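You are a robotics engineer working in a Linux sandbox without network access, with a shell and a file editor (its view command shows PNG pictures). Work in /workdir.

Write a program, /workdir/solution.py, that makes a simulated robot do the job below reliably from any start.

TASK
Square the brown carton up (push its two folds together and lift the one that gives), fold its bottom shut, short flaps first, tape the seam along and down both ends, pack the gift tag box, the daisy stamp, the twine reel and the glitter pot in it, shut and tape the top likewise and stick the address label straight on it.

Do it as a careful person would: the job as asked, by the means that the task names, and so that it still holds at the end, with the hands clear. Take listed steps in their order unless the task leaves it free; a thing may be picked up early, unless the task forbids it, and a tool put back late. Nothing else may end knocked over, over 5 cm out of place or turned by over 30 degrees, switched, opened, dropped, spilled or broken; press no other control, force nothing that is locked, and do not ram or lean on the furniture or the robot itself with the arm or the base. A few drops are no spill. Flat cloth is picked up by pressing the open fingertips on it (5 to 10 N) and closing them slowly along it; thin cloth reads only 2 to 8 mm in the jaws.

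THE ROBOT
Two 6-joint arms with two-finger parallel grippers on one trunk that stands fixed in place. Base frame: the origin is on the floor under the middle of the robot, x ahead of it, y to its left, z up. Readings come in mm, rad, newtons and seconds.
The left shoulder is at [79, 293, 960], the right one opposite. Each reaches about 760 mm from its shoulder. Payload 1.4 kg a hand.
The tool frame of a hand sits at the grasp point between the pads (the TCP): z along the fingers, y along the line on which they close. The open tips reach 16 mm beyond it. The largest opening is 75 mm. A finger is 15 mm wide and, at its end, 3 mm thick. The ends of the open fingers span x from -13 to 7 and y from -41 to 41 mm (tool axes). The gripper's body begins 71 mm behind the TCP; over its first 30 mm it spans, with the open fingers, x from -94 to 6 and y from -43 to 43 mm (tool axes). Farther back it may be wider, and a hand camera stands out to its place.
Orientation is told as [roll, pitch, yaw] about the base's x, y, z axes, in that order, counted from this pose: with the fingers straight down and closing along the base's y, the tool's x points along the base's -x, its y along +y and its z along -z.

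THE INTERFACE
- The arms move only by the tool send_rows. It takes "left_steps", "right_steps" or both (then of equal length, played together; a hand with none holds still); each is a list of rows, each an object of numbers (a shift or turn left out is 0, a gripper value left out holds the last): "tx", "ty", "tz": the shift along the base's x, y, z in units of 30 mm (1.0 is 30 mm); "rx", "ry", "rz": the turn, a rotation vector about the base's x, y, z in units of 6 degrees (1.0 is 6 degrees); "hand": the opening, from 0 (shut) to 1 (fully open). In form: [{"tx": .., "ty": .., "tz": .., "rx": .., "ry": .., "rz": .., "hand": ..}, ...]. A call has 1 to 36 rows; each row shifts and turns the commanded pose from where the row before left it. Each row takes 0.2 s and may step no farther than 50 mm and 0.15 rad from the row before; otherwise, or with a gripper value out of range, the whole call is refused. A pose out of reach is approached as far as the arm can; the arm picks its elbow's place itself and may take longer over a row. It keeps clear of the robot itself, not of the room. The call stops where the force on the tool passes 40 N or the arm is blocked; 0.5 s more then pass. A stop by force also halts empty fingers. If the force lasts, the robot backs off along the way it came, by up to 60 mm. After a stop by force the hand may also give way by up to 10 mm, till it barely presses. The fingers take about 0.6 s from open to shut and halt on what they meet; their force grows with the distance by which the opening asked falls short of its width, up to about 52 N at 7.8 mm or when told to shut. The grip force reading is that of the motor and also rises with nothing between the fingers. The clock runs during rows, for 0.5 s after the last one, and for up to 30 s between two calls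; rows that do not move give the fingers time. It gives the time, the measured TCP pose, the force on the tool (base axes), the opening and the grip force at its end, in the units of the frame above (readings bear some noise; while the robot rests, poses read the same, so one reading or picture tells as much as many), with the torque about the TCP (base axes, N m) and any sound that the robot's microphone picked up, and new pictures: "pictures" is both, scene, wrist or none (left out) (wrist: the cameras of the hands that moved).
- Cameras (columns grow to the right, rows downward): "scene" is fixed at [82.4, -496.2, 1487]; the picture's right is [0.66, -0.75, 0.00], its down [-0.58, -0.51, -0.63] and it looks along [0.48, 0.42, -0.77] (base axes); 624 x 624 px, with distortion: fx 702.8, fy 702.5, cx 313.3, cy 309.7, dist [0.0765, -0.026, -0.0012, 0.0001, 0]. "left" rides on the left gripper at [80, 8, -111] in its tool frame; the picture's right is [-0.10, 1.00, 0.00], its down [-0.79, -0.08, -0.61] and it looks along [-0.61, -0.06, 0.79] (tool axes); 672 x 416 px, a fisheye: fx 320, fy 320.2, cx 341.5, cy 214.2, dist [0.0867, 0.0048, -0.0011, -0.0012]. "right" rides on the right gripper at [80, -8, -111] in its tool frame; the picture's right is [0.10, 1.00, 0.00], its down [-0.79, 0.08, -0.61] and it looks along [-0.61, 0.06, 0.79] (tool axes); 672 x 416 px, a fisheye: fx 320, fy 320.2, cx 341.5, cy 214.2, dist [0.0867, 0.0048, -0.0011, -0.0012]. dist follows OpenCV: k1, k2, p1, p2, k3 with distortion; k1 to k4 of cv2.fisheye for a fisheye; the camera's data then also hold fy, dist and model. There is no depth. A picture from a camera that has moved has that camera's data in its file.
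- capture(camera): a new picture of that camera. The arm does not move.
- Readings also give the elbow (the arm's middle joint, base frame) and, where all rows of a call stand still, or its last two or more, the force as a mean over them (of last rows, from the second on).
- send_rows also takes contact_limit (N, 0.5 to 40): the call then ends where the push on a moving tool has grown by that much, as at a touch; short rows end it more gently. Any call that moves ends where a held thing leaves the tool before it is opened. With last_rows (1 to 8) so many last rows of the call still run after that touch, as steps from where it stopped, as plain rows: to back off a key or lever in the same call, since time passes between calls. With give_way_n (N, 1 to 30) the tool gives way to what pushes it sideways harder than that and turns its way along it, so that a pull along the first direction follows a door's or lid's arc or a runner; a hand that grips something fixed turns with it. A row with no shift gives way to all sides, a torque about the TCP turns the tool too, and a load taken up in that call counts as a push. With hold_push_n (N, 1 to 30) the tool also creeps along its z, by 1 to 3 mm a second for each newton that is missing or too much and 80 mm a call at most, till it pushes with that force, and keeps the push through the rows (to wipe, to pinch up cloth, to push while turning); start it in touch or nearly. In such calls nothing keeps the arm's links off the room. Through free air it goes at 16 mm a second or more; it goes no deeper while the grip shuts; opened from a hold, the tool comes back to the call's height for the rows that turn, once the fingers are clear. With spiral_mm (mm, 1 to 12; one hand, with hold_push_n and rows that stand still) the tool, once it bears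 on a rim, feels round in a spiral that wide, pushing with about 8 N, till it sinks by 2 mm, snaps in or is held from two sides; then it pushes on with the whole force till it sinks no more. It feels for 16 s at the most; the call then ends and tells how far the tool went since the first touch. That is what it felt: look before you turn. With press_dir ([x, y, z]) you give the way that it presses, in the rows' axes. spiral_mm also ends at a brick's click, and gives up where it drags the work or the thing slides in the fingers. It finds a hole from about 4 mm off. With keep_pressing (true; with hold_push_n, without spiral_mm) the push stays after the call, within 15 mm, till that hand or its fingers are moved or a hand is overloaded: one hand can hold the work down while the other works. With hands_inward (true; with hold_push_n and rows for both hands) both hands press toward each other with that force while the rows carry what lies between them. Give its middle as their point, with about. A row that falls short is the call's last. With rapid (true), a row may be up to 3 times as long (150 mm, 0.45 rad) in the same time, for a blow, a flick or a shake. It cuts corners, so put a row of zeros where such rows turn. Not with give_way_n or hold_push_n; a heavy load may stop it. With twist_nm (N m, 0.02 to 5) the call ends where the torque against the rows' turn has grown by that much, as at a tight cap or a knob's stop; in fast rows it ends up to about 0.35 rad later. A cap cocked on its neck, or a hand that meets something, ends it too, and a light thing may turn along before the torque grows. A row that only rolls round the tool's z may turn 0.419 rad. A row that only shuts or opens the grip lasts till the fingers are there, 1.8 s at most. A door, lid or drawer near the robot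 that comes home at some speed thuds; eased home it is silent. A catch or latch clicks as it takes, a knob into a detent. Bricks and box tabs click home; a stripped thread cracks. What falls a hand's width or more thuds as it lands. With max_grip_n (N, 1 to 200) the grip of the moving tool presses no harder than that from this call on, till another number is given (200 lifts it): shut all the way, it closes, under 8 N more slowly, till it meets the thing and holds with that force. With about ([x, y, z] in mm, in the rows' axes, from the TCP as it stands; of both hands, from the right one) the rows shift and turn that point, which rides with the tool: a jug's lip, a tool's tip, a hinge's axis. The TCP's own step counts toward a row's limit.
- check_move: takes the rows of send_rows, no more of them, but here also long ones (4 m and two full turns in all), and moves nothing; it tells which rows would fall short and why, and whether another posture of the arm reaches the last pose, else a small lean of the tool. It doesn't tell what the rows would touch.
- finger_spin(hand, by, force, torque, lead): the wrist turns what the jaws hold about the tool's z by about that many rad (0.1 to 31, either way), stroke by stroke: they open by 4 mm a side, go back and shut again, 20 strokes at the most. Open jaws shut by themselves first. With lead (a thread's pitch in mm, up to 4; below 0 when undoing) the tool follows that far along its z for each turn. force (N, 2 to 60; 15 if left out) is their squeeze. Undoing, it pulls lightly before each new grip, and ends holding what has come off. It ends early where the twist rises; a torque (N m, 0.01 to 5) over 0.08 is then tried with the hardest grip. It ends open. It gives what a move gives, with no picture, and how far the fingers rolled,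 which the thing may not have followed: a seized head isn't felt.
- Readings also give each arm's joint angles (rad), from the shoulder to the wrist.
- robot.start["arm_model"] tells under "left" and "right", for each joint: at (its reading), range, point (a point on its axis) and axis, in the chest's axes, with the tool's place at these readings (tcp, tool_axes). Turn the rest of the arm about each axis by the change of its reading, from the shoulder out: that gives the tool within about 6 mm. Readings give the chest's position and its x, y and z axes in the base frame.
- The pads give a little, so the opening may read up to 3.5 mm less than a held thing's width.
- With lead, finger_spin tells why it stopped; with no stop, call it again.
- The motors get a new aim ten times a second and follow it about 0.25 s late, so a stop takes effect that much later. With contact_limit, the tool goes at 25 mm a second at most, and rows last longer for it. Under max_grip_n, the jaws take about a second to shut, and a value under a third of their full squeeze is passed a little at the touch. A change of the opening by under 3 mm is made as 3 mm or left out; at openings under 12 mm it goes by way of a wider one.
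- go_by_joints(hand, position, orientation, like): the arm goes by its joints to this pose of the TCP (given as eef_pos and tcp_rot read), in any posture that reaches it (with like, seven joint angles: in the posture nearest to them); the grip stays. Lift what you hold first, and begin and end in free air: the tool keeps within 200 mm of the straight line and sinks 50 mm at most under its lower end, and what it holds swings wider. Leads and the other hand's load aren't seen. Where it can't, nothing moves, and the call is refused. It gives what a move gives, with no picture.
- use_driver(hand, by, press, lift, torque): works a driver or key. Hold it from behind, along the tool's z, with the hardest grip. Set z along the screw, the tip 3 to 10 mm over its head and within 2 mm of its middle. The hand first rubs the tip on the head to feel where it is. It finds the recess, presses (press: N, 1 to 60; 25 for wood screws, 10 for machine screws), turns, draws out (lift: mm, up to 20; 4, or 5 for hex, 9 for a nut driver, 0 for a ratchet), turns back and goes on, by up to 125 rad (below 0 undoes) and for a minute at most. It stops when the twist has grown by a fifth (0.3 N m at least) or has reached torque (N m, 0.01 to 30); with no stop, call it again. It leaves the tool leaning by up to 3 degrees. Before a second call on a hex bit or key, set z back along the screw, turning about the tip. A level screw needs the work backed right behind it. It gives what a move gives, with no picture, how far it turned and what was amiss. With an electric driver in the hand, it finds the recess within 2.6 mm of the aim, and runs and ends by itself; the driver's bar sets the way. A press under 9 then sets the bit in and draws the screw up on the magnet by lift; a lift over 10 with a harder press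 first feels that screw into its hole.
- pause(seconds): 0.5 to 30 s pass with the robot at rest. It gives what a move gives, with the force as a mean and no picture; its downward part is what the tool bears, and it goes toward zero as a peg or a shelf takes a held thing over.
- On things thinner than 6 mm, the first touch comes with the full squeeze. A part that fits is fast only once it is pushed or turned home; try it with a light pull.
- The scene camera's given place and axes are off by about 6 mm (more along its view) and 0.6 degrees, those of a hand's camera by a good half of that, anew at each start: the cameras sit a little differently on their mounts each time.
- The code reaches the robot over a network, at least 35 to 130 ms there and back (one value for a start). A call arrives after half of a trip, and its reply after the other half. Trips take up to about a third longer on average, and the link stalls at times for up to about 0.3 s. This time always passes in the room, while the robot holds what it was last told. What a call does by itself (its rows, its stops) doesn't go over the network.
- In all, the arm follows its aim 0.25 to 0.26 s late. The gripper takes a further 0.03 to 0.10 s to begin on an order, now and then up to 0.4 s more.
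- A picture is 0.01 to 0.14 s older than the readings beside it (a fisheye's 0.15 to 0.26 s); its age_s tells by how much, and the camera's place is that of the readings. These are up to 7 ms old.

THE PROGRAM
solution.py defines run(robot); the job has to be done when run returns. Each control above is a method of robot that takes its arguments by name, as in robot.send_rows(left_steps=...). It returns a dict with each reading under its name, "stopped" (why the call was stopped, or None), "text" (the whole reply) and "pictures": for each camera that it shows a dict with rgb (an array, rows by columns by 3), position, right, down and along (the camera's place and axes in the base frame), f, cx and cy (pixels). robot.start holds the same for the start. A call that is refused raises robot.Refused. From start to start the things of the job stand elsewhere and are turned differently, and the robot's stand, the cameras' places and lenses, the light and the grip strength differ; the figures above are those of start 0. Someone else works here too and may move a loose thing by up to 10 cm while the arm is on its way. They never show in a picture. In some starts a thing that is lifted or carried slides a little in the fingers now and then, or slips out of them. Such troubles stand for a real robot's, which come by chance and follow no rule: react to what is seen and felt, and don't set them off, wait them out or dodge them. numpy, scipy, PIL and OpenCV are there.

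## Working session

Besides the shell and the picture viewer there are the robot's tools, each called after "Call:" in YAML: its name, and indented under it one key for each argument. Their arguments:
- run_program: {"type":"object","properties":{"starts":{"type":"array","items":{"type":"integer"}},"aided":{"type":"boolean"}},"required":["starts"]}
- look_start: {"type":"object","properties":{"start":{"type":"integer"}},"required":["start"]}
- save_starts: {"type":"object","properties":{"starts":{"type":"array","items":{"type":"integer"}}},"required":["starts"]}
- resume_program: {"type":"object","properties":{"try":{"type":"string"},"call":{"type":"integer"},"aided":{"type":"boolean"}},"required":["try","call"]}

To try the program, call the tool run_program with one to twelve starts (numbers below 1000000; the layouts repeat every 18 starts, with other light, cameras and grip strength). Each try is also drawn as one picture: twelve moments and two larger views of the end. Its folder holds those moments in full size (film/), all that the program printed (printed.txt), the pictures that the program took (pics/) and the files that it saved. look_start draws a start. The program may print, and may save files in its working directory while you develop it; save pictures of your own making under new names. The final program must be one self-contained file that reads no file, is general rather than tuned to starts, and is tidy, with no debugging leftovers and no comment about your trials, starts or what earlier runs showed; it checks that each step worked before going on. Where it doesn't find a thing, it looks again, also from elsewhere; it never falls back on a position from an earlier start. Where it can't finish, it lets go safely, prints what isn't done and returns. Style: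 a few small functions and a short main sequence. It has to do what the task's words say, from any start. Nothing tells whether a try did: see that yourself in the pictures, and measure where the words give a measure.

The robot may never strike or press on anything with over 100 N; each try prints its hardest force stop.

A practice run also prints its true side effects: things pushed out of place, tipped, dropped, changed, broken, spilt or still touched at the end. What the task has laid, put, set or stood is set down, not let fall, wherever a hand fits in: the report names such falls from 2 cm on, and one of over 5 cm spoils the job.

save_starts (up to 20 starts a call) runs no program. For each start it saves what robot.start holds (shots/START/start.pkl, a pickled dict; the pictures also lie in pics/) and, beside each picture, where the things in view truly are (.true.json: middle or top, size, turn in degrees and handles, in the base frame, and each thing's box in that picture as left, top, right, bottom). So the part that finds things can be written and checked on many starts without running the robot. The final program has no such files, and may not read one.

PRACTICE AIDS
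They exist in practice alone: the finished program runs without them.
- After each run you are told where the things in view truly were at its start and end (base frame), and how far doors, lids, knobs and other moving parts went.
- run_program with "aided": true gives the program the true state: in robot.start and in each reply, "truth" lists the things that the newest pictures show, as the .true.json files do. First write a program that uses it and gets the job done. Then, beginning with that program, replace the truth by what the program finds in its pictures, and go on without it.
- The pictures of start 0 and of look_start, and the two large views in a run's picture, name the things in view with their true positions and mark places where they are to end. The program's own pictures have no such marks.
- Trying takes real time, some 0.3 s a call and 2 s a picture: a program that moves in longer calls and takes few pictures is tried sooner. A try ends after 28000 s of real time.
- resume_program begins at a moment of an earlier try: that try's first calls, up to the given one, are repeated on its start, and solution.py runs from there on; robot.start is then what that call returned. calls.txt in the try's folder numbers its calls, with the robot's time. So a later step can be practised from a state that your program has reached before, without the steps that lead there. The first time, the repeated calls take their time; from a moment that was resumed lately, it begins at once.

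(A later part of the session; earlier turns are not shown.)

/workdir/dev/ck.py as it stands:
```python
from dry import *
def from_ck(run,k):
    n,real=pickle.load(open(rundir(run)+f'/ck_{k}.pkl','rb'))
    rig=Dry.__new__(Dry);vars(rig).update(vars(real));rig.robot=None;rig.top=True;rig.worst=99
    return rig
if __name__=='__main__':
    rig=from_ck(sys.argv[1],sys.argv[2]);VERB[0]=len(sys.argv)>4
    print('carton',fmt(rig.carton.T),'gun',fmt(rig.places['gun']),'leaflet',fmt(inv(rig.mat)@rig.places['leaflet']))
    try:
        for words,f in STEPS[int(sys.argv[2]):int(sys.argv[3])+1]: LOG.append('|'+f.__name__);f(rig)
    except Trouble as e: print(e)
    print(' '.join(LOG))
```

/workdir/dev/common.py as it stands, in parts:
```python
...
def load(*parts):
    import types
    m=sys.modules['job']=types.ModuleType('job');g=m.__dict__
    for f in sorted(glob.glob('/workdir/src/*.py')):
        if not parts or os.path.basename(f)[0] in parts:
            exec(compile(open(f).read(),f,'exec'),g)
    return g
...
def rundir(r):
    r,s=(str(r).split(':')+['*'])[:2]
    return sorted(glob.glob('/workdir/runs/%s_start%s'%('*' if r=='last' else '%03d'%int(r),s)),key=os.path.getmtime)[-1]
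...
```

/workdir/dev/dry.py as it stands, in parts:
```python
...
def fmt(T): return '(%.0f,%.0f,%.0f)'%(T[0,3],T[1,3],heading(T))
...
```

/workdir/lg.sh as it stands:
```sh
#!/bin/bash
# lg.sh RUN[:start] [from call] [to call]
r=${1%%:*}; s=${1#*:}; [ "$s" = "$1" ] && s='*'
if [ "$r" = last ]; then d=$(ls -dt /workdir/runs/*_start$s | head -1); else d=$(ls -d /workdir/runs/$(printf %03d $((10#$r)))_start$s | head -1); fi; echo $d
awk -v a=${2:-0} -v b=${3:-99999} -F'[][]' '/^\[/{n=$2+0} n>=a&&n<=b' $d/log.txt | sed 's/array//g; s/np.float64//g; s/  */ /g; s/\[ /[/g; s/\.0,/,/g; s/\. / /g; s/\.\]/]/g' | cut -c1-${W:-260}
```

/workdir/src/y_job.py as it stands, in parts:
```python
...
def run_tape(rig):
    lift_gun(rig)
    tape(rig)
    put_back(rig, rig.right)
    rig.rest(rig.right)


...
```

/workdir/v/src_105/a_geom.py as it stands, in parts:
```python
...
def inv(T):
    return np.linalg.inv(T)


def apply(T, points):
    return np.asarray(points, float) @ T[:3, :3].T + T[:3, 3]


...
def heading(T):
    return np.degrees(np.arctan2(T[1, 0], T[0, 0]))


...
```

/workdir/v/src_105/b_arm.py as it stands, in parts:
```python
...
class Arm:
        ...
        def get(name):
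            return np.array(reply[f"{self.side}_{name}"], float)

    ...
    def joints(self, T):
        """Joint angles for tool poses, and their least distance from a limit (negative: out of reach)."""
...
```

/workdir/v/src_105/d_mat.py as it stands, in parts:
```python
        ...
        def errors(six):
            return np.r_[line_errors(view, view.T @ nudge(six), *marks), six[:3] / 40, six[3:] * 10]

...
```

View /workdir/v/b.png

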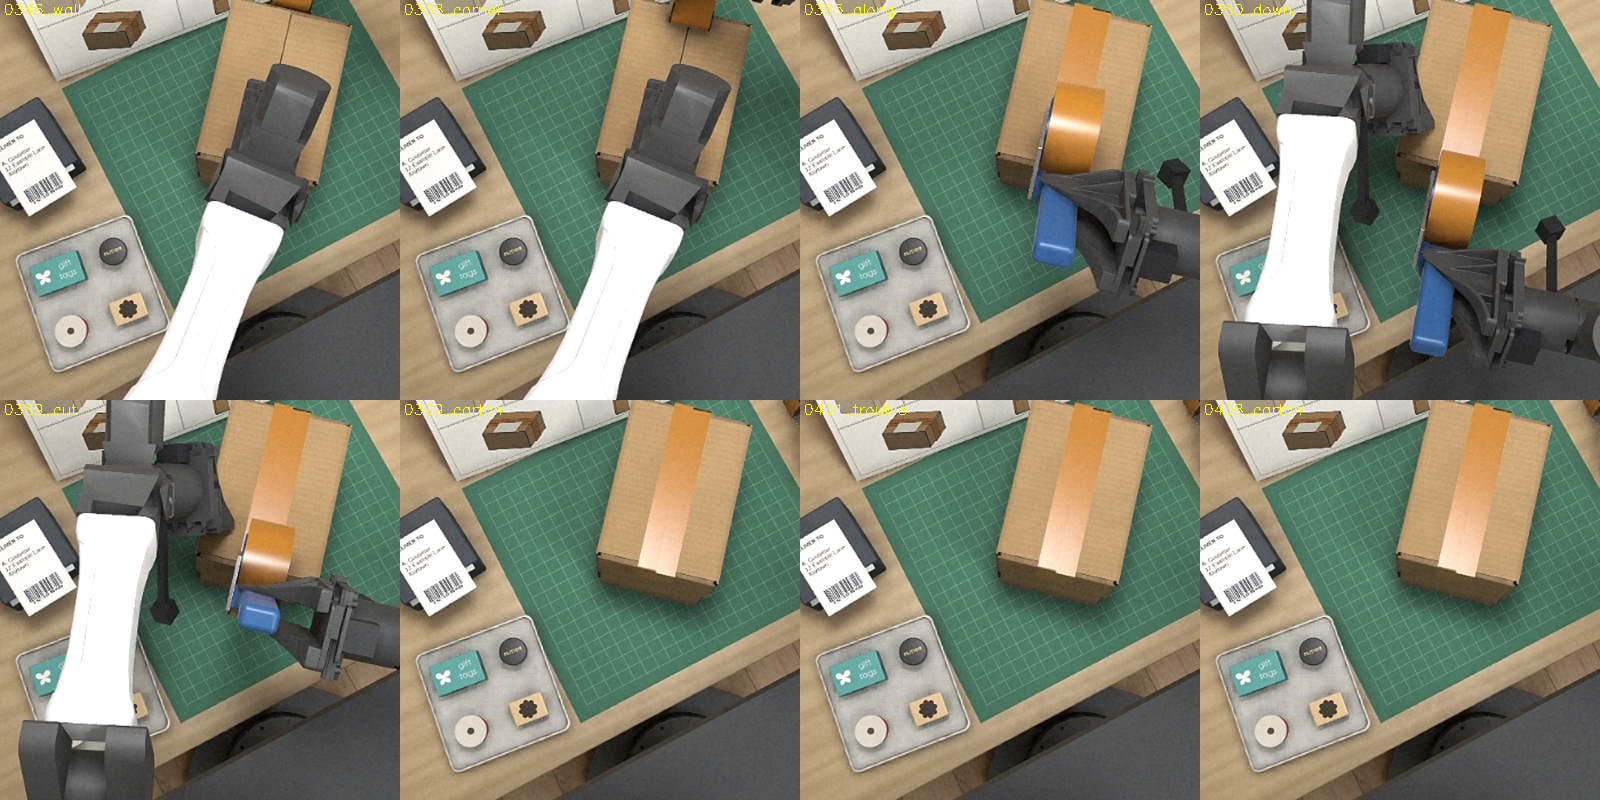

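View /workdir/v/a.png

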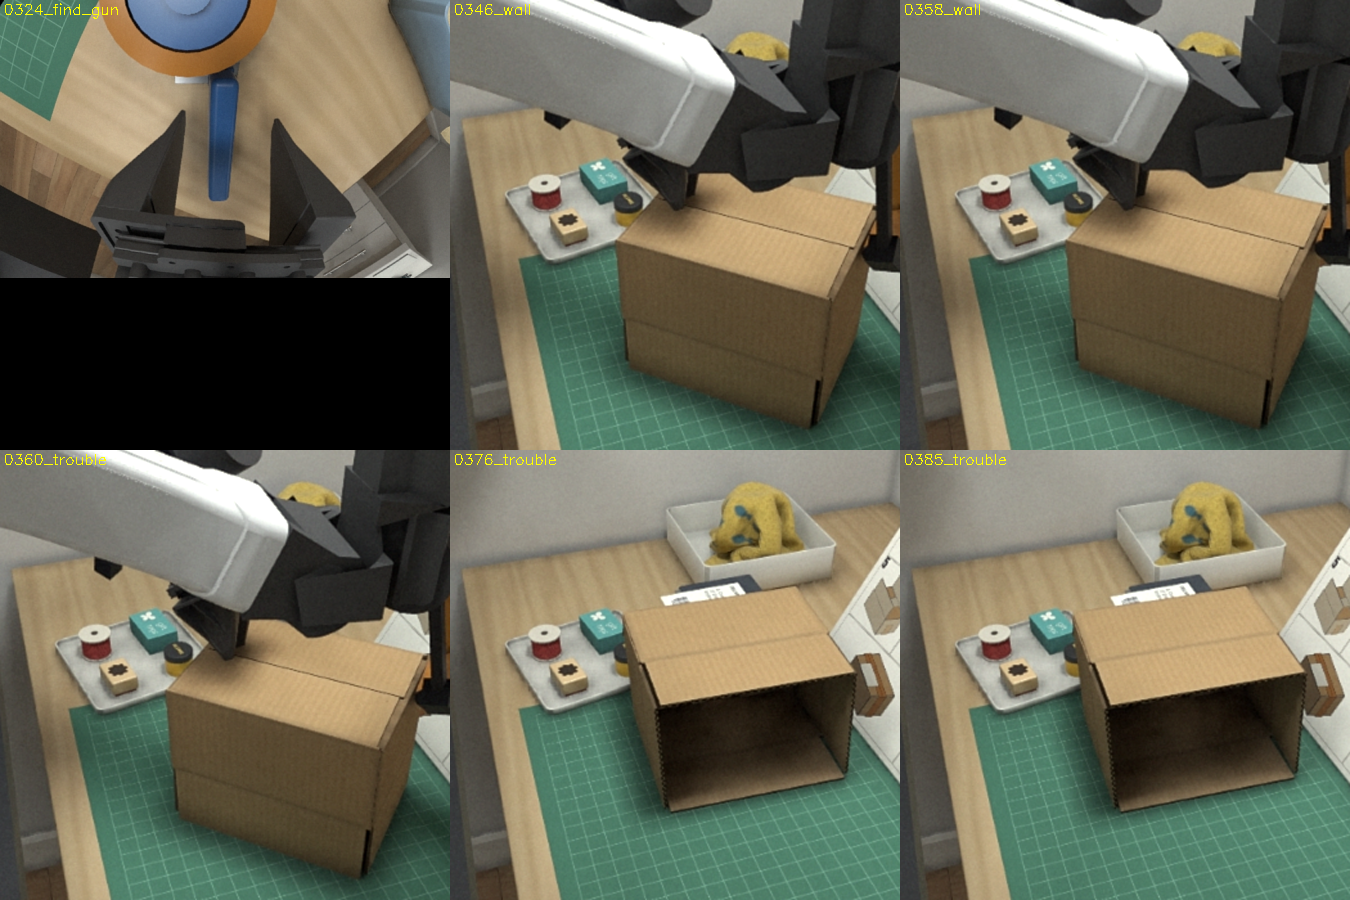

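```bash
cd /workdir/dev && grep -c . ../runs/105_start110/trace.txt; grep -n "rip\|snap\b" ../runs/105_start110/trace.txt | grep -v capture | head -5 | cut -c1-250; W=200 ../lg.sh 105:110 225 328 | grep "find\|gun\|rehears\|====" ; cat > t2.py <<'E'
from ck import *
for run in sys.argv[1:]:
    f=open(rundir(run)+'/held.pkl','rb');rows=[]
    while True:
        try: rows.append(pickle.load(f))
        except EOFError: break
    last=None
    for n,load_,now,grip,w,t in rows:
        if load_!='gun': continue
        G=now@inv(grip)
        if last is None or n-last>6 or '-v' in os.environ.get('V',''):
            print(run,n,'w',w,'mine',apply(G,(0,0,0)).round(),'true',t['centre'],t.get('yaw'),t.get('tilt'),'diff',(apply(G,(0,0,0))-t['centre']).round(1), 'yaw %.0f'%heading(G)); last=n
E
python3 t2.py 105:110 105:120 | head -30; python3 sheet.py 105:110 324,346,358 330,150,624,444 520 3
```

```text
409
69:69 t=131.5 send_rows [('left_steps', 3), ('right_steps', 3)] erect/lay_out/drag_flat/grip stopped=None L [260.8, 414.2, 1032.7] F[0.0, 0.7, 0.3] w0.0 R [58.3, -507.7, 1030.2] F[-0.1, -0.7, 1.4] w0.0 
84:84 t=165.3 send_rows [('left_steps', 3), ('right_steps', 3)] erect/open_up/grip stopped=None L [253.1, 433.3, 1035.0] F[0.8, -0.4, -0.4] w0.0 R [60.6, -509.4, 1031.1] F[1.3, 0.2, -1.4] w0.0 
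103:103 t=231.8 send_rows [('left_steps', 3)] stand/stand_up/pinch/grip stopped=None L [252.5, 433.5, 1034.4] F[0.4, -0.1, -0.7] w60.1 
108:108 t=250.8 send_rows [('left_steps', 5)] stand/stand_up/pinch/grip stopped=None L [345.6, -198.8, 875.2] F[-0.4, -0.2, -2.0] w3.7 
112:112 t=260.9 send_rows [('left_steps', 3)] stand/stand_up/release/grip stopped=None L [468.7, -79.5, 976.6] F[-3.6, 1.6, -1.1] w45.0 
[228] ===== fold the bottom's long flaps
[229] rehearsed trial [0] 3.9
[242] plan right 101.8 8.8 fold_longs/ready_gun/swing_gun/take_gun/reach_for/way_to
[246] find gun hand score 0.64 moved [5.5 0.9] err [-5.2 -22.5] 0.0
[251] gun width 21.7 1.6200720152788713e-15
[259] find gun scene score 0.00 moved [20.9 29.7]
[259] plan right 130.7 11.9 fold_longs/ready_gun/swing_gun/seek
[262] find gun hand score 0.83 moved [5.3 1.4] err [-1.4 -21.4] -1.9
[317] ===== tape the bottom
[319] plan right 102.9 2.9 tape_end/run_tape/lift_gun/take_gun/reach_for
[324] find gun hand score 0.87 moved [3.5 1.1] err [2.2 -21.2] -0.8
[326] gun width 22.3 0.22048217601827197
105:110 252 w 21.7 mine [ 417. -413.  776.] true [423.0, -389.0, 777.0] 20.0 1 diff [ -6.  -23.7  -0.9] yaw 20
105:110 327 w 21.7 mine [ 396. -433.  797.] true [395.0, -415.0, 778.0] 35.0 7 diff [  1.3 -17.6  18.6] yaw 36
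105:110 334 w 21.7 mine [ 606. -272. 1016.] true [620.0, -242.0, 1022.0] 40.0 97 diff [-13.6 -29.8  -6. ] yaw 5
105:110 341 w 21.7 mine [ 574. -236. 1016.] true [587.0, -207.0, 1020.0] 28.0 97 diff [-13.1 -29.4  -4. ] yaw -39
105:110 348 w 21.7 mine [ 580. -243. 1017.] true [593.0, -209.0, 1023.0] 26.0 96 diff [-12.5 -34.   -5.8] yaw -42
105:110 355 w 21.7 mine [ 571. -228. 1057.] true [585.0, -198.0, 1063.0] 2.0 97 diff [-14.  -30.1  -5.5] yaw -36
105:110 362 w 21.7 mine [ 570. -227. 1058.] true [583.0, -196.0, 1063.0] 2.0 97 diff [-12.7 -30.7  -4.5] yaw -36
105:120 257 w 21.9 mine [ 409. -407.  777.] true [406.0, -401.0, 778.0] 18.0 1 diff [ 2.6 -6.4 -0.8] yaw 18
105:120 327 w 21.9 mine [ 389. -427.  797.] true [380.0, -422.0, 797.0] 38.0 1 diff [ 9.  -5.2  0. ] yaw 37
105:120 334 w 21.9 mine [ 614. -251. 1019.] true [605.0, -249.0, 1024.0] -10.0 91 diff [ 8.5 -2.1 -5. ] yaw -46
105:120 341 w 21.9 mine [ 577. -221. 1019.] true [568.0, -219.0, 1022.0] -6.0 92 diff [ 8.8 -2.4 -3.4] yaw -27
105:120 348 w 21.9 mine [ 564. -208. 1071.] true [555.0, -205.0, 1076.0] -31.0 92 diff [ 9.  -3.2 -5. ] yaw -39
105:120 355 w 21.9 mine [ 530. -181. 1077.] true [521.0, -179.0, 1080.0] -38.0 90 diff [ 8.9 -2.4 -3.4] yaw -44
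105:120 362 w 21.9 mine [ 446. -110. 1080.] true [436.0, -108.0, 1080.0] -39.0 90 diff [ 9.6 -2.  -0.1] yaw -41
105:120 369 w 21.9 mine [ 356.  -32. 1076.] true [345.0, -30.0, 1073.0] -39.0 90 diff [10.8 -2.2  2.8] yaw -40
105:120 376 w 21.9 mine [ 314.    3. 1065.] true [302.0, 8.0, 1067.0] -38.0 90 diff [12.  -4.8 -1.8] yaw -41
105:120 383 w 21.9 mine [ 337.  -16. 1023.] true [324.0, -12.0, 1026.0] -38.0 91 diff [12.9 -3.7 -3. ] yaw -39
105:120 390 w 21.9 mine [ 345.  -25. 1032.] true [333.0, -21.0, 1034.0] -40.0 90 diff [12.1 -3.7 -1.9] yaw -41
105:120 415 w 21.9 mine [ 389. -428.  796.] true [382.0, -424.0, 796.0] 37.0 1 diff [ 7.4 -4.4  0.4] yaw 36
105:120 422 w 21.9 mine [ 612. -251. 1018.] true [605.0, -249.0, 1023.0] -3.0 91 diff [ 7.5 -2.4 -4.7] yaw -61
105:120 429 w 21.9 mine [ 613. -252. 1018.] true [604.0, -248.0, 1022.0] -2.0 91 diff [ 8.8 -3.8 -3.6] yaw -59
105:120 436 w 21.9 mine [ 570. -218. 1048.] true [561.0, -214.0, 1050.0] -35.0 91 diff [ 9.  -3.5 -2.3] yaw -47
105:120 443 w 21.9 mine [ 554. -198. 1087.] true [546.0, -195.0, 1091.0] -32.0 92 diff [ 8.3 -3.  -4.1] yaw -39
105:120 450 w 21.9 mine [ 530. -180. 1080.] true [522.0, -177.0, 1080.0] -37.0 91 diff [ 8.2 -2.6  0.4] yaw -41
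105:120 457 w 21.9 mine [ 357.  -31. 1077.] true [347.0, -29.0, 1073.0] -38.0 91 diff [ 9.9 -2.2  3.7] yaw -39
105:120 464 w 21.9 mine [ 357.  -31. 1076.] true [347.0, -29.0, 1073.0] -38.0 91 diff [ 9.5 -2.1  2.7] yaw -39
105:120 471 w 21.9 mine [ 311.    7. 1008.] true [300.0, 9.0, 1008.0] -39.0 91 diff [11.3 -2.4 -0. ] yaw -40
105:120 478 w 22.1 mine [ 367.  -38. 1027.] true [355.0, -34.0, 1028.0] -36.0 91 diff [12.4 -3.7 -0.9] yaw -36
105:120 485 w 21.9 mine [ 388. -431.  803.] true [381.0, -426.0, 804.0] 37.0 2 diff [ 7.  -4.7 -1.2] yaw 37
105:120 508 w 21.9 mine [ 392. -428.  795.] true [382.0, -425.0, 797.0] 36.0 1 diff [ 9.8 -2.9 -1.6] yaw 36
/workdir/runs/105_start110 3
```

View /workdir/v/a.png

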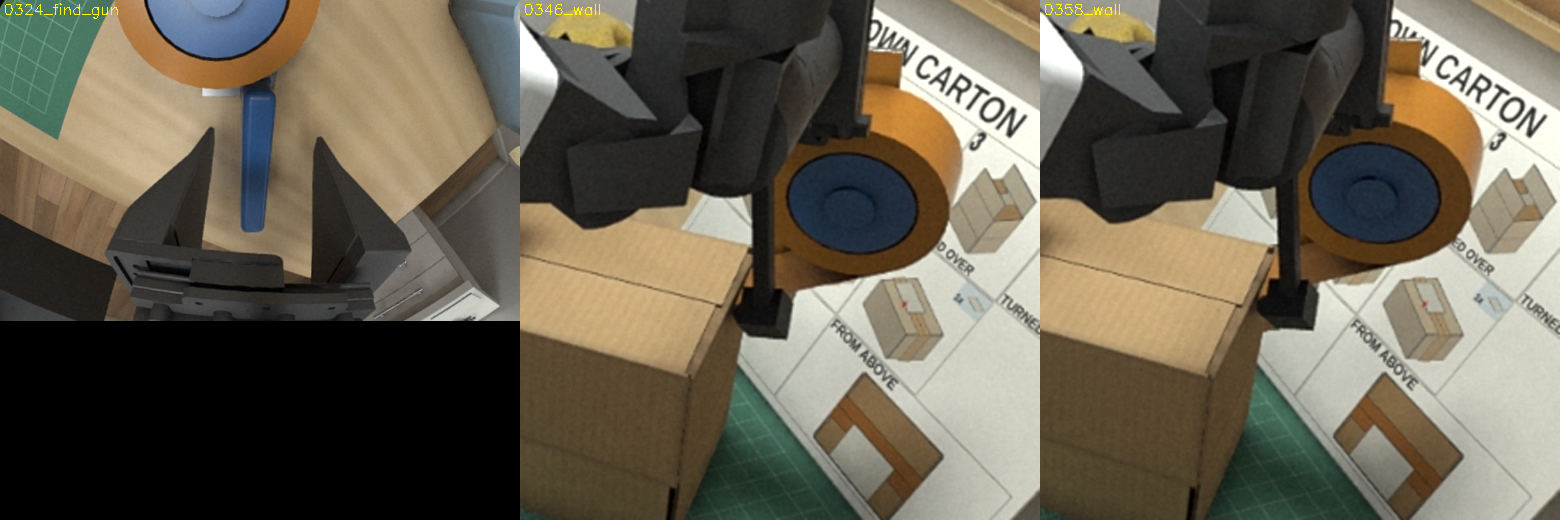

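```bash
cd /workdir/dev && sed -n '364,376p' ../runs/105_start113/trace.txt | cut -c1-420; echo; sed -n '443,449p;472,479p' ../runs/105_start122/trace.txt | cut -c1-420; cat > t3.py <<'E'
from ck import *
import glob
for d in sorted(glob.glob('/workdir/runs/10[1245]_start*')):
    try: f=open(d+'/held.pkl','rb')
    except: continue
    rows=[]
    while True:
        try: rows.append(pickle.load(f))
        except EOFError: break
    segs=[]
    for r in rows:
        if not segs or r[0]-segs[-1][-1][0]>8 or r[1]!=segs[-1][-1][1]: segs.append([])
        segs[-1].append(r)
    out=[]
    for s in segs:
        if s[0][1]=='gun':
            e=[t['tilt']-np.degrees(np.arccos(np.clip((now@inv(grip))[2,2],-1,1))) for n,l,now,grip,w,t in s]
            if len(s)>12: out.append('%d:g%.0f'%(s[0][0],np.median(e)))
        else:
            e=np.array([apply(now@inv(grip),(0,0,0))-t['centre'] for n,l,now,grip,w,t in s])
            out.append('%s%.0f/%.0f'%(s[0][1][:2],e[-1,2]-e[0,2],max(t['tilt'] for *_,t in s)))
    print(d[-12:],' '.join(out))
E
python3 t3.py; python3 sheet.py 105:113 372,421 0,0,624,624 520 3; cp ../v/a.png ../v/b.png;  python3 sheet.py 105:122 447,474,479,508 0,0,624,624 400 4
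```

```text
364 t=787.6 send_rows [('right_steps', 1)] tape_end/run_tape/lift_gun/take_gun/reach_for/travel/move stopped=None R [614.0, -101.5, 824.0] F[4.1, 0.6, 0.3] w59.9 
365 t=788.6 pause [('seconds', 0.5)] tape_end/run_tape/lift_gun/take_gun/reach_for/find/look/wait stopped=None  
366 t=788.6 capture [('camera', 'right')] tape_end/run_tape/lift_gun/take_gun/reach_for/find/look stopped=None  
367 t=790.6 send_rows [('right_steps', 4)] tape_end/run_tape/lift_gun/take_gun/move stopped=None R [610.4, -101.6, 766.3] F[-2.8, -0.5, 1.3] w59.9 
368 t=791.4 send_rows [('right_steps', 1)] tape_end/run_tape/lift_gun/take_gun/move stopped=None R [611.6, -100.7, 765.9] F[-8.6, -3.5, 1.6] w59.9 
369 t=793.7 send_rows [('right_steps', 7), ('max_grip_n', 200)] tape_end/run_tape/lift_gun/take_gun/grip stopped=None R [612.7, -98.1, 770.0] F[-0.4, -1.5, 2.7] w22.2 
370 t=795.3 send_rows [('right_steps', 5)] tape_end/run_tape/lift_gun/move stopped=None R [612.4, -100.6, 789.7] F[14.2, 4.6, -5.8] w21.8 
371 t=804.2 send_rows [('right_steps', 36)] tape_end/run_tape/tape/travel stopped=stopped in row 36 (right hand): the arm was blocked; the commanded pose is now the measured one R [708.0, 52.3, 1120.6] F[1.6, 0.1, -0.6] w21.8 stops so far: 1 | stopped in row 36 (right hand): the arm was blocked; the commanded pose is now the measured one
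372 t=804.2 capture [('camera', 'scene')] troubled/snap/look stopped=None  
373 t=805.6 send_rows [('left_steps', 3), ('max_grip_n', 200)] withdraw/grip stopped=None L [219.7, 446.2, 1031.0] F[0.2, -0.3, 0.6] w21.8 stops so far: 1
374 t=807.0 send_rows [('left_steps', 4)] withdraw stopped=None L [216.5, 444.3, 1087.7] F[-2.1, -2.2, -4.5] w21.8 stops so far: 1
375 t=808.2 send_rows [('left_steps', 3)] withdraw/rest/travel stopped=None L [220.5, 442.9, 1034.2] F[0.2, 2.3, 2.4] w21.8 stops so far: 1
376 t=815.3 send_rows [('right_steps', 32)] withdraw/put_back/travel stopped=None R [619.7, -99.7, 775.3] F[4.8, 1.5, -1.3] w21.8 stops so far: 1

443 t=880.0 send_rows [('right_steps', 1)] tape_end/run_tape/lift_gun/take_gun/move stopped=None R [636.2, -123.0, 779.2] F[9.2, 2.3, -0.4] w60.1 
444 t=882.2 send_rows [('right_steps', 7), ('max_grip_n', 200)] tape_end/run_tape/lift_gun/take_gun/grip stopped=None R [635.2, -121.9, 784.4] F[4.7, 2.0, -0.1] w21.8 
445 t=883.6 send_rows [('right_steps', 4)] tape_end/run_tape/lift_gun/move stopped=None R [640.0, -121.9, 811.7] F[4.9, 0.2, -5.7] w21.8 
446 t=892.5 send_rows [('right_steps', 36)] tape_end/run_tape/tape/travel stopped=stopped in row 36 (right hand): the arm was blocked; the commanded pose is now the measured one R [644.8, -23.6, 1127.6] F[-0.4, 0.7, -1.5] w21.8 stops so far: 1 | stopped in row 36 (right hand): the arm was blocked; the commanded pose is now the measured one
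447 t=892.5 capture [('camera', 'scene')] troubled/snap/look stopped=None  
448 t=894.0 send_rows [('left_steps', 3), ('max_grip_n', 200)] withdraw/grip stopped=None L [240.1, 467.5, 1031.8] F[0.1, 0.1, -0.1] w21.8 stops so far: 1
449 t=895.4 send_rows [('left_steps', 4)] withdraw stopped=None L [238.4, 464.5, 1089.4] F[-2.1, -2.2, -5.3] w21.8 stops so far: 1
472 t=946.8 send_rows [('right_steps', 36)] tape_end/run_tape/tape/travel stopped=None R [711.1, 18.9, 1200.0] F[-10.3, -4.6, -5.0] w21.8 stops so far: 1
473 t=950.7 send_rows [('right_steps', 14)] tape_end/run_tape/tape/travel stopped=stopped in row 14 (right hand): the arm was blocked; the commanded pose is now the measured one R [636.7, 71.9, 1055.2] F[1.1, 0.2, -2.5] w21.8 stops so far: 2 | stopped in row 14 (right hand): the arm was blocked; the commanded pose is now the measured one
474 t=950.7 capture [('camera', 'scene')] troubled/snap/look stopped=None  
475 t=952.2 send_rows [('left_steps', 3), ('max_grip_n', 200)] withdraw/grip stopped=None L [241.3, 462.3, 1037.2] F[-0.8, 0.1, -0.3] w44.1 stops so far: 2
476 t=953.5 send_rows [('left_steps', 4)] withdraw stopped=None L [236.6, 459.5, 1093.9] F[-1.4, -4.8, -7.1] w44.1 stops so far: 2
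477 t=954.8 send_rows [('left_steps', 3)] withdraw/rest/travel stopped=None L [240.5, 464.9, 1034.7] F[2.2, 2.0, 2.3] w44.1 stops so far: 2
478 t=963.7 send_rows [('right_steps', 36)] withdraw/put_back/travel stopped=stopped in row 36 (right hand): the arm was blocked; the commanded pose is now the measured one R [663.1, -14.0, 1054.7] F[-0.6, -0.6, -2.8] w21.8 stops so far: 3 | stopped in row 36 (right hand): the arm was blocked; the commanded pose is now the measured one
479 t=963.7 capture [('camera', 'scene')] troubled/snap/look stopped=None  
/101_start18 316:g1 gi0/2 gi-1/24 da0/1 da-0/0 da-3/27 tw-1/1 tw3/10 gl-0/1 gl-2/12 839:g1
/101_start19 
/101_start21 352:g1 gi-0/1 gi-3/17 da-0/1 da-2/9 tw-0/1 tw-2/9 gl0/1 gl-2/13 857:g1
/101_start26 331:g0 gi1/1 gi-2/17 da2/1 da-2/31 tw-2/9 gl-2/12 769:g1
/101_start28 351:g0 gi0/1 gi-1/17 da-0/0 da-2/30 tw-4/8 gl-2/13
/101_start30 457:g1
/101_start33 386:g2
/101_start35 332:g1 gi2/1 gi0/19 da-0/1 da-2/24 tw-2/8 gl-1/12 780:g1
/102_start36 321:g0 gi2/1 gi-1/18 da-0/1 da-2/32 tw1/1 tw-1/9 gl1/1 gl-1/13 811:g0
/102_start37 
/102_start40 570:g1 gi0/3 gi2/34 da-0/2 da-1/39 tw-1/1 tw3/9 gl-1/3 gl-2/12
/102_start43 
/102_start45 
/102_start46 346:g1 gi1/1 gi-1/19 da-2/1 da-1/22 tw-4/8 gl-2/12 783:g1
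/102_start49 
/102_start51 346:g6 444:g4 gi1/1 gi-1/1 gi-1/37 da0/1 da5/39 tw-1/1 tw-3/9 gl-1/1 gl-2/13 1017:g4 1133:g4
104_start103 
104_start104 
/104_start55 324:g1
/104_start60 309:g0
/104_start61 352:g3 gi2/1 gi0/17 da-0/2 da-1/28 tw1/1 tw-2/9 gl0/1 gl-1/13 910:g1
/104_start63 335:g0
/104_start66 352:g3 gi-0/1 gi-4/16 da0/1 da-4/9 tw1/1 tw-4/8 gl0/1 gl-4/12 871:g3
/104_start70 297:g1 gi1/1 gi0/21 da-1/1 da-0/18 tw-1/9 gl1/12 729:g0
/104_start74 
/104_start76 333:g0 gi-0/1 gi-2/43 da-0/1 da1/31 tw-1/1 tw-0/1 tw-1/9 gl-2/1 gl-1/12 903:g-0
/104_start83 332:g1 gi-0/1 gi-3/20 da-0/1 da-3/37 tw0/2 tw-2/9 gl2/1 gl-2/13 825:g2
/104_start95 
105_start108 332:g1
105_start109 318:g0
105_start110 327:g6
105_start112 347:g1 416:g1 gi-0/2 gi-1/18 da1/1 tw-0/1 tw-1/10 gl-1/2 gl-2/12 da-2/1 da-2/36 973:g0
105_start113 496:g2
105_start115 332:g0 gi3/1 gi-1/16 da0/1 da-2/28 tw2/1 tw-2/9 gl-1/13 819:g0
105_start118 311:g1
105_start119 346:g0 gi1/1 gi-2/26 da-0/1 da-2/29 tw-1/1 tw-1/8 gl-1/2 gl-2/13 893:g0
105_start120 327:g1 415:g1 508:g1 607:g1 712:g1
105_start121 363:g1
105_start122 560:g-0
105_start123 310:g0
/workdir/runs/105_start113 2
/workdir/runs/105_start122 4
```

View /workdir/v/a.png

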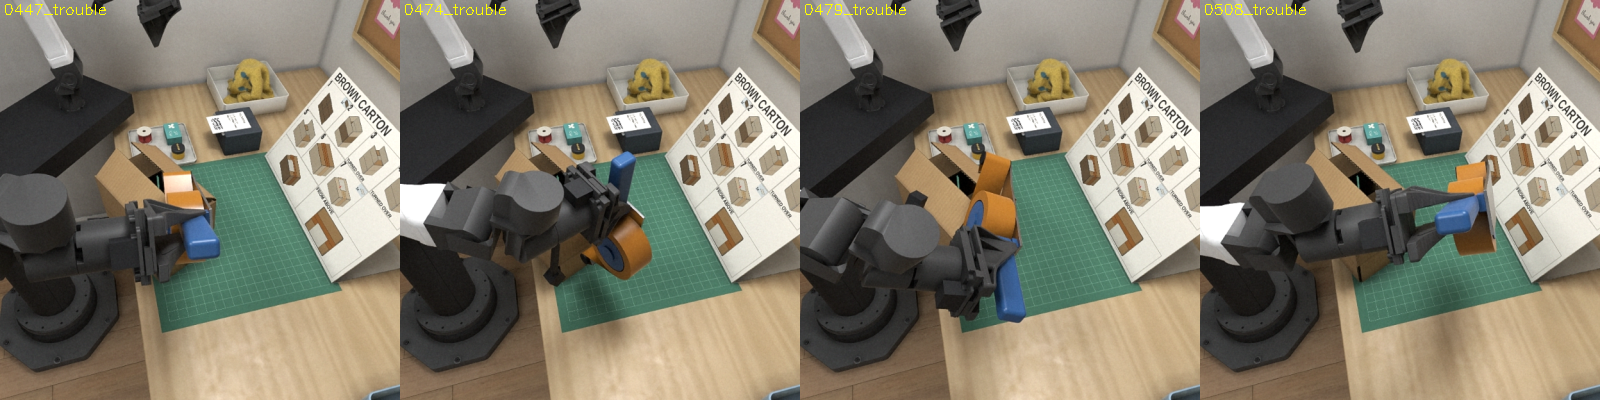

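```bash
cd /workdir/dev && cat > t4.py <<'E'
from ck import *
import glob
for run,ns in (('105:113',(372,421,471)),('105:122',(447,474,479,508))):
    rig=from_ck(run,7)
    R=rig.right
    print('errors',np.degrees(R.errors[:6]),'carton',fmt(rig.carton.T))
    for n in ns:
        d=pickle.load(open(rundir(run)+'/v_%04d_trouble.pkl'%n,'rb'))
        print(n,np.degrees(d['arms']['right'][1]).round(), d['arms']['right'][0][:3,3].round())
    orig=route
    def spy(arm,goal,blocks,want=30):
        out=orig(arm,goal,blocks,want)
        if arm.load: print(arm.side,'route',np.degrees(arm.joints(arm.goal)[0]).round(),[np.degrees(v).round() for v in out], goal[:3,3].round())
        return out
    orig.__globals__['route']=spy
    run_tape(rig)
    orig.__globals__['route']=orig
E
OMP_NUM_THREADS=1 python3 t4.py; grep -n "blocked" ../runs/10[1245]_*/trace.txt | cut -c1-330 | sed 's/the commanded pose is now the measured one//g'
```

```text
errors [ 0.22 -0.03 -0.14  0.3  -0.56  0.84] carton (433,152,74)
372 [ 24.  61. -48. -27.  10.  46.] [ 717.   51. 1110.]
421 [ 24.  61. -49. -26.  10.  45.] [ 717.   50. 1115.]
471 [ 24.  61. -51. -26.  10.  46.] [ 718.   49. 1124.]
right route [ 15.  65. -39.  47.   1. 115.] [array([ 19.,  41., -42.,  54.,   2., 102.]), array([ 23.,  54., -43., -40.,  50.,  27.]), array([ 26.,  60., -55.,   3.,  48.,  -8.])] [ 619.  106. 1057.]
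right route [ 66.  12.  22. -28.   7. -16.] [array([47., 15., -6., -6., 20., 21.]), array([ 11.,  45., -33.,  48.,  20., 106.]), array([ 15.,  65., -39.,  47.,   1., 115.])] [ 623. -106.  793.]
errors [ 0.11  0.11  0.05  3.77 -1.44 -1.32] carton (458,125,72)
447 [ 15.  39. -24. -14.  31.  49.] [ 647.  -37. 1095.]
474 [ 22.  59. -51.  -0.  49.  -6.] [ 636.   58. 1023.]
479 [ 17.  49. -40.  15.  22.  71.] [ 658.  -29. 1021.]
508 [ 21.  66. -62. -23.  12.  49.] [ 735.   11. 1118.]
right route [ 11.  63. -35.  45.   1. 109.] [array([ 14.,  39., -37.,  51.,   3.,  97.]), array([ 19.,  55., -43., -42.,  51.,  28.]), array([ 22.,  59., -52.,   0.,  49.,  -8.])] [ 642.   70. 1057.]
right route [ 62.  11.  24. -30.   8. -16.] [array([43., 15., -4., -8., 21., 21.]), array([  7.,  45., -31.,  55.,  14., 104.]), array([ 11.,  63., -35.,  45.,   1., 109.])] [ 624. -143.  793.]
../runs/101_start19/trace.txt:311:311 t=648.4 send_rows [('left_steps', 20)] fold_longs/fold_both_longs/bend stopped=stopped in row 20 (left hand): the arm was blocked;  L [352.6, -108.1, 949.9] F[-0.7, 0.3, 0.4] w2.6 stops so far: 1 | stopped in row 20 (left hand): the arm was blocked; 
../runs/102_start41/trace.txt:333:333 t=707.5 send_rows [('right_steps', 5), ('left_steps', 5)] fold_shorts/fold_both_shorts/fold_down/work stopped=stopped in row 5 (right hand): the arm was blocked;  L [452.5, 277.3, 968.2] F[-0.3, 0.5, -0.5] w2.7 R [513.7, 102.0, 960.0] F[-0.2, -1.5, 1
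../runs/102_start41/trace.txt:335:335 t=710.8 send_rows [('right_steps', 2), ('left_steps', 2)] fold_shorts/fold_both_shorts/fold_down/work stopped=stopped in row 2 (right hand): the arm was blocked;  L [455.6, 279.3, 969.2] F[0.4, -1.2, -0.7] w2.7 R [517.1, 104.6, 959.3] F[0.7, 0.5, 2.2
../runs/102_start41/trace.txt:378:378 t=784.0 send_rows [('right_steps', 2), ('left_steps', 2)] fold_shorts/fold_both_shorts/fold_down/work stopped=stopped in row 2 (right hand): the arm was blocked;  L [463.0, 271.2, 964.2] F[0.1, 0.2, -1.1] w2.7 R [530.4, 89.2, 962.1] F[0.2, -1.6, 1.7]
../runs/102_start41/trace.txt:380:380 t=786.9 send_rows [('right_steps', 1), ('left_steps', 1)] fold_shorts/fold_both_shorts/fold_down/work stopped=stopped in row 1 (right hand): the arm was blocked;  L [465.1, 273.8, 964.9] F[0.5, 0.2, 0.0] w2.7 R [533.1, 91.9, 963.3] F[-0.2, -0.1, 1.2]
../runs/102_start43/trace.txt:80:80 t=127.5 send_rows [('left_steps', 3), ('right_steps', 3)] erect/lay_out/drag_flat/work stopped=stopped in row 3 (left hand): the arm was blocked (hand on something outside);  L [461.4, -85.6, 766.1] F[0.4, 0.4, -0.7] w0.0 R [450.6, -304.4, 767.9] F[-0.
../runs/102_start43/trace.txt:81:81 t=129.2 send_rows [('left_steps', 3), ('right_steps', 3)] erect/lay_out/drag_flat/work stopped=stopped in row 3 (left hand): the arm was blocked (hand on something outside);  L [460.1, -87.3, 767.4] F[1.5, -0.8, -0.2] w0.0 R [451.3, -304.4, 768.1] F[1.
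../runs/102_start43/trace.txt:84:84 t=132.9 send_rows [('left_steps', 1), ('right_steps', 1)] erect/lay_out/drag_flat/work stopped=stopped in row 1 (left hand): the arm was blocked (hand on something outside);  L [428.5, -90.2, 766.8] F[1.0, 0.2, 0.5] w0.0 R [448.7, -306.9, 768.3] F[0.4,
../runs/102_start43/trace.txt:87:87 t=136.7 send_rows [('left_steps', 1), ('right_steps', 1)] erect/lay_out/drag_flat/work stopped=stopped in row 1 (left hand): the arm was blocked (hand on something outside);  L [407.5, -93.8, 766.2] F[0.9, 0.3, -0.2] w0.0 R [438.0, -309.1, 768.2] F[0.3
../runs/102_start50/trace.txt:176:176 t=254.8 send_rows [('right_steps', 8)] calibrate stopped=stopped in row 3 (right hand): the arm was blocked;  R [291.5, 240.6, 933.2] F[-0.9, -5.3, -1.3] w75.0 the right forearm leant on something, up to 15 N | stops so far: 1 | stopped in row 3 (rig
../runs/104_start70/trace.txt:338:338 t=654.6 send_rows [('right_steps', 1)] tape_end/run_tape/tape/roll/work stopped=stopped in row 1 (right hand): the arm was blocked;  R [366.0, -14.6, 1080.3] F[0.1, -0.6, 0.1] w21.8 stops so far: 1 | stopped in row 1 (right hand): the arm was blocked
../runs/105_start112/trace.txt:382:382 t=741.5 send_rows [('right_steps', 7)] tape_end/run_tape/tape/roll/work stopped=stopped in row 7 (right hand): the arm was blocked;  R [449.8, -90.2, 1097.9] F[0.0, 0.3, 0.0] w21.8 heard: rip | stops so far: 2, the hardest at 40 N | stopped in row 7
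../runs/105_start112/trace.txt:383:383 t=743.4 send_rows [('right_steps', 4)] tape_end/run_tape/tape/roll/work stopped=stopped in row 4 (right hand): the arm was blocked;  R [452.9, -86.7, 1097.7] F[-1.0, 0.1, 0.3] w21.8 stops so far: 3, the hardest at 40 N | stopped in row 4 (right hand
../runs/105_start112/trace.txt:387:387 t=748.7 send_rows [('right_steps', 1)] tape_end/run_tape/tape/roll/work stopped=stopped in row 1 (right hand): the arm was blocked;  R [408.8, -50.2, 1092.1] F[0.6, -0.5, 0.7] w21.8 stops so far: 4, the hardest at 40 N | stopped in row 1 (right hand
../runs/105_start113/trace.txt:371:371 t=804.2 send_rows [('right_steps', 36)] tape_end/run_tape/tape/travel stopped=stopped in row 36 (right hand): the arm was blocked;  R [708.0, 52.3, 1120.6] F[1.6, 0.1, -0.6] w21.8 stops so far: 1 | stopped in row 36 (right hand): the arm was blocked
../runs/105_start113/trace.txt:420:420 t=900.1 send_rows [('right_steps', 36)] tape_end/run_tape/tape/travel stopped=stopped in row 36 (right hand): the arm was blocked;  R [708.4, 51.7, 1125.7] F[1.9, 0.4, -2.3] w21.8 stops so far: 2 | stopped in row 36 (right hand): the arm was blocked
../runs/105_start113/trace.txt:470:470 t=997.1 send_rows [('right_steps', 36)] tape_end/run_tape/tape/travel stopped=stopped in row 36 (right hand): the arm was blocked;  R [709.1, 50.2, 1134.3] F[1.4, 1.1, -1.6] w21.8 stops so far: 3 | stopped in row 36 (right hand): the arm was blocked
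../runs/105_start122/trace.txt:446:446 t=892.5 send_rows [('right_steps', 36)] tape_end/run_tape/tape/travel stopped=stopped in row 36 (right hand): the arm was blocked;  R [644.8, -23.6, 1127.6] F[-0.4, 0.7, -1.5] w21.8 stops so far: 1 | stopped in row 36 (right hand): the arm was block
../runs/105_start122/trace.txt:473:473 t=950.7 send_rows [('right_steps', 14)] tape_end/run_tape/tape/travel stopped=stopped in row 14 (right hand): the arm was blocked;  R [636.7, 71.9, 1055.2] F[1.1, 0.2, -2.5] w21.8 stops so far: 2 | stopped in row 14 (right hand): the arm was blocked
../runs/105_start122/trace.txt:478:478 t=963.7 send_rows [('right_steps', 36)] withdraw/put_back/travel stopped=stopped in row 36 (right hand): the arm was blocked;  R [663.1, -14.0, 1054.7] F[-0.6, -0.6, -2.8] w21.8 stops so far: 3 | stopped in row 36 (right hand): the arm was blocked; 
../runs/105_start122/trace.txt:507:507 t=1019.5 send_rows [('right_steps', 36)] tape_end/run_tape/tape/travel stopped=stopped in row 36 (right hand): the arm was blocked;  R [725.5, 21.9, 1158.1] F[5.0, 1.9, -2.4] w21.8 stops so far: 4 | stopped in row 36 (right hand): the arm was blocke
../runs/105_start122/trace.txt:580:580 t=1145.7 send_rows [('right_steps', 3), ('left_steps', 3)] tape_end/run_tape/tape/roll/work stopped=stopped in row 3 (right hand): the arm was blocked;  L [419.9, 137.3, 950.0] F[-1.0, 1.0, 2.4] w22.6 R [600.9, 87.0, 1074.6] F[0.4, -1.1, -2.4] w21.8
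../runs/105_start122/trace.txt:581:581 t=1148.5 send_rows [('right_steps', 8), ('left_steps', 8)] tape_end/run_tape/tape/roll/work stopped=stopped in row 8 (right hand): the arm was blocked;  L [422.6, 133.3, 951.7] F[-0.6, 0.1, 1.9] w22.6 R [603.9, 89.2, 1083.6] F[-0.6, -0.9, -3.4] w21.
../runs/105_start122/trace.txt:583:583 t=1153.0 send_rows [('right_steps', 6), ('left_steps', 6)] tape_end/run_tape/tape/roll/work stopped=stopped in row 6 (right hand): the arm was blocked;  L [422.5, 131.6, 952.7] F[-1.1, -0.5, 4.0] w22.6 R [593.9, 88.2, 1108.0] F[0.0, -2.3, -3.2] w21.
../runs/105_start122/trace.txt:595:595 t=1166.2 send_rows [('right_steps', 1)] tape_end/run_tape/tape/roll/work stopped=stopped in row 1 (right hand): the arm was blocked;  R [577.1, 99.6, 1130.0] F[0.0, -1.4, -2.6] w21.8 stops so far: 8 | stopped in row 1 (right hand): the arm was block
```

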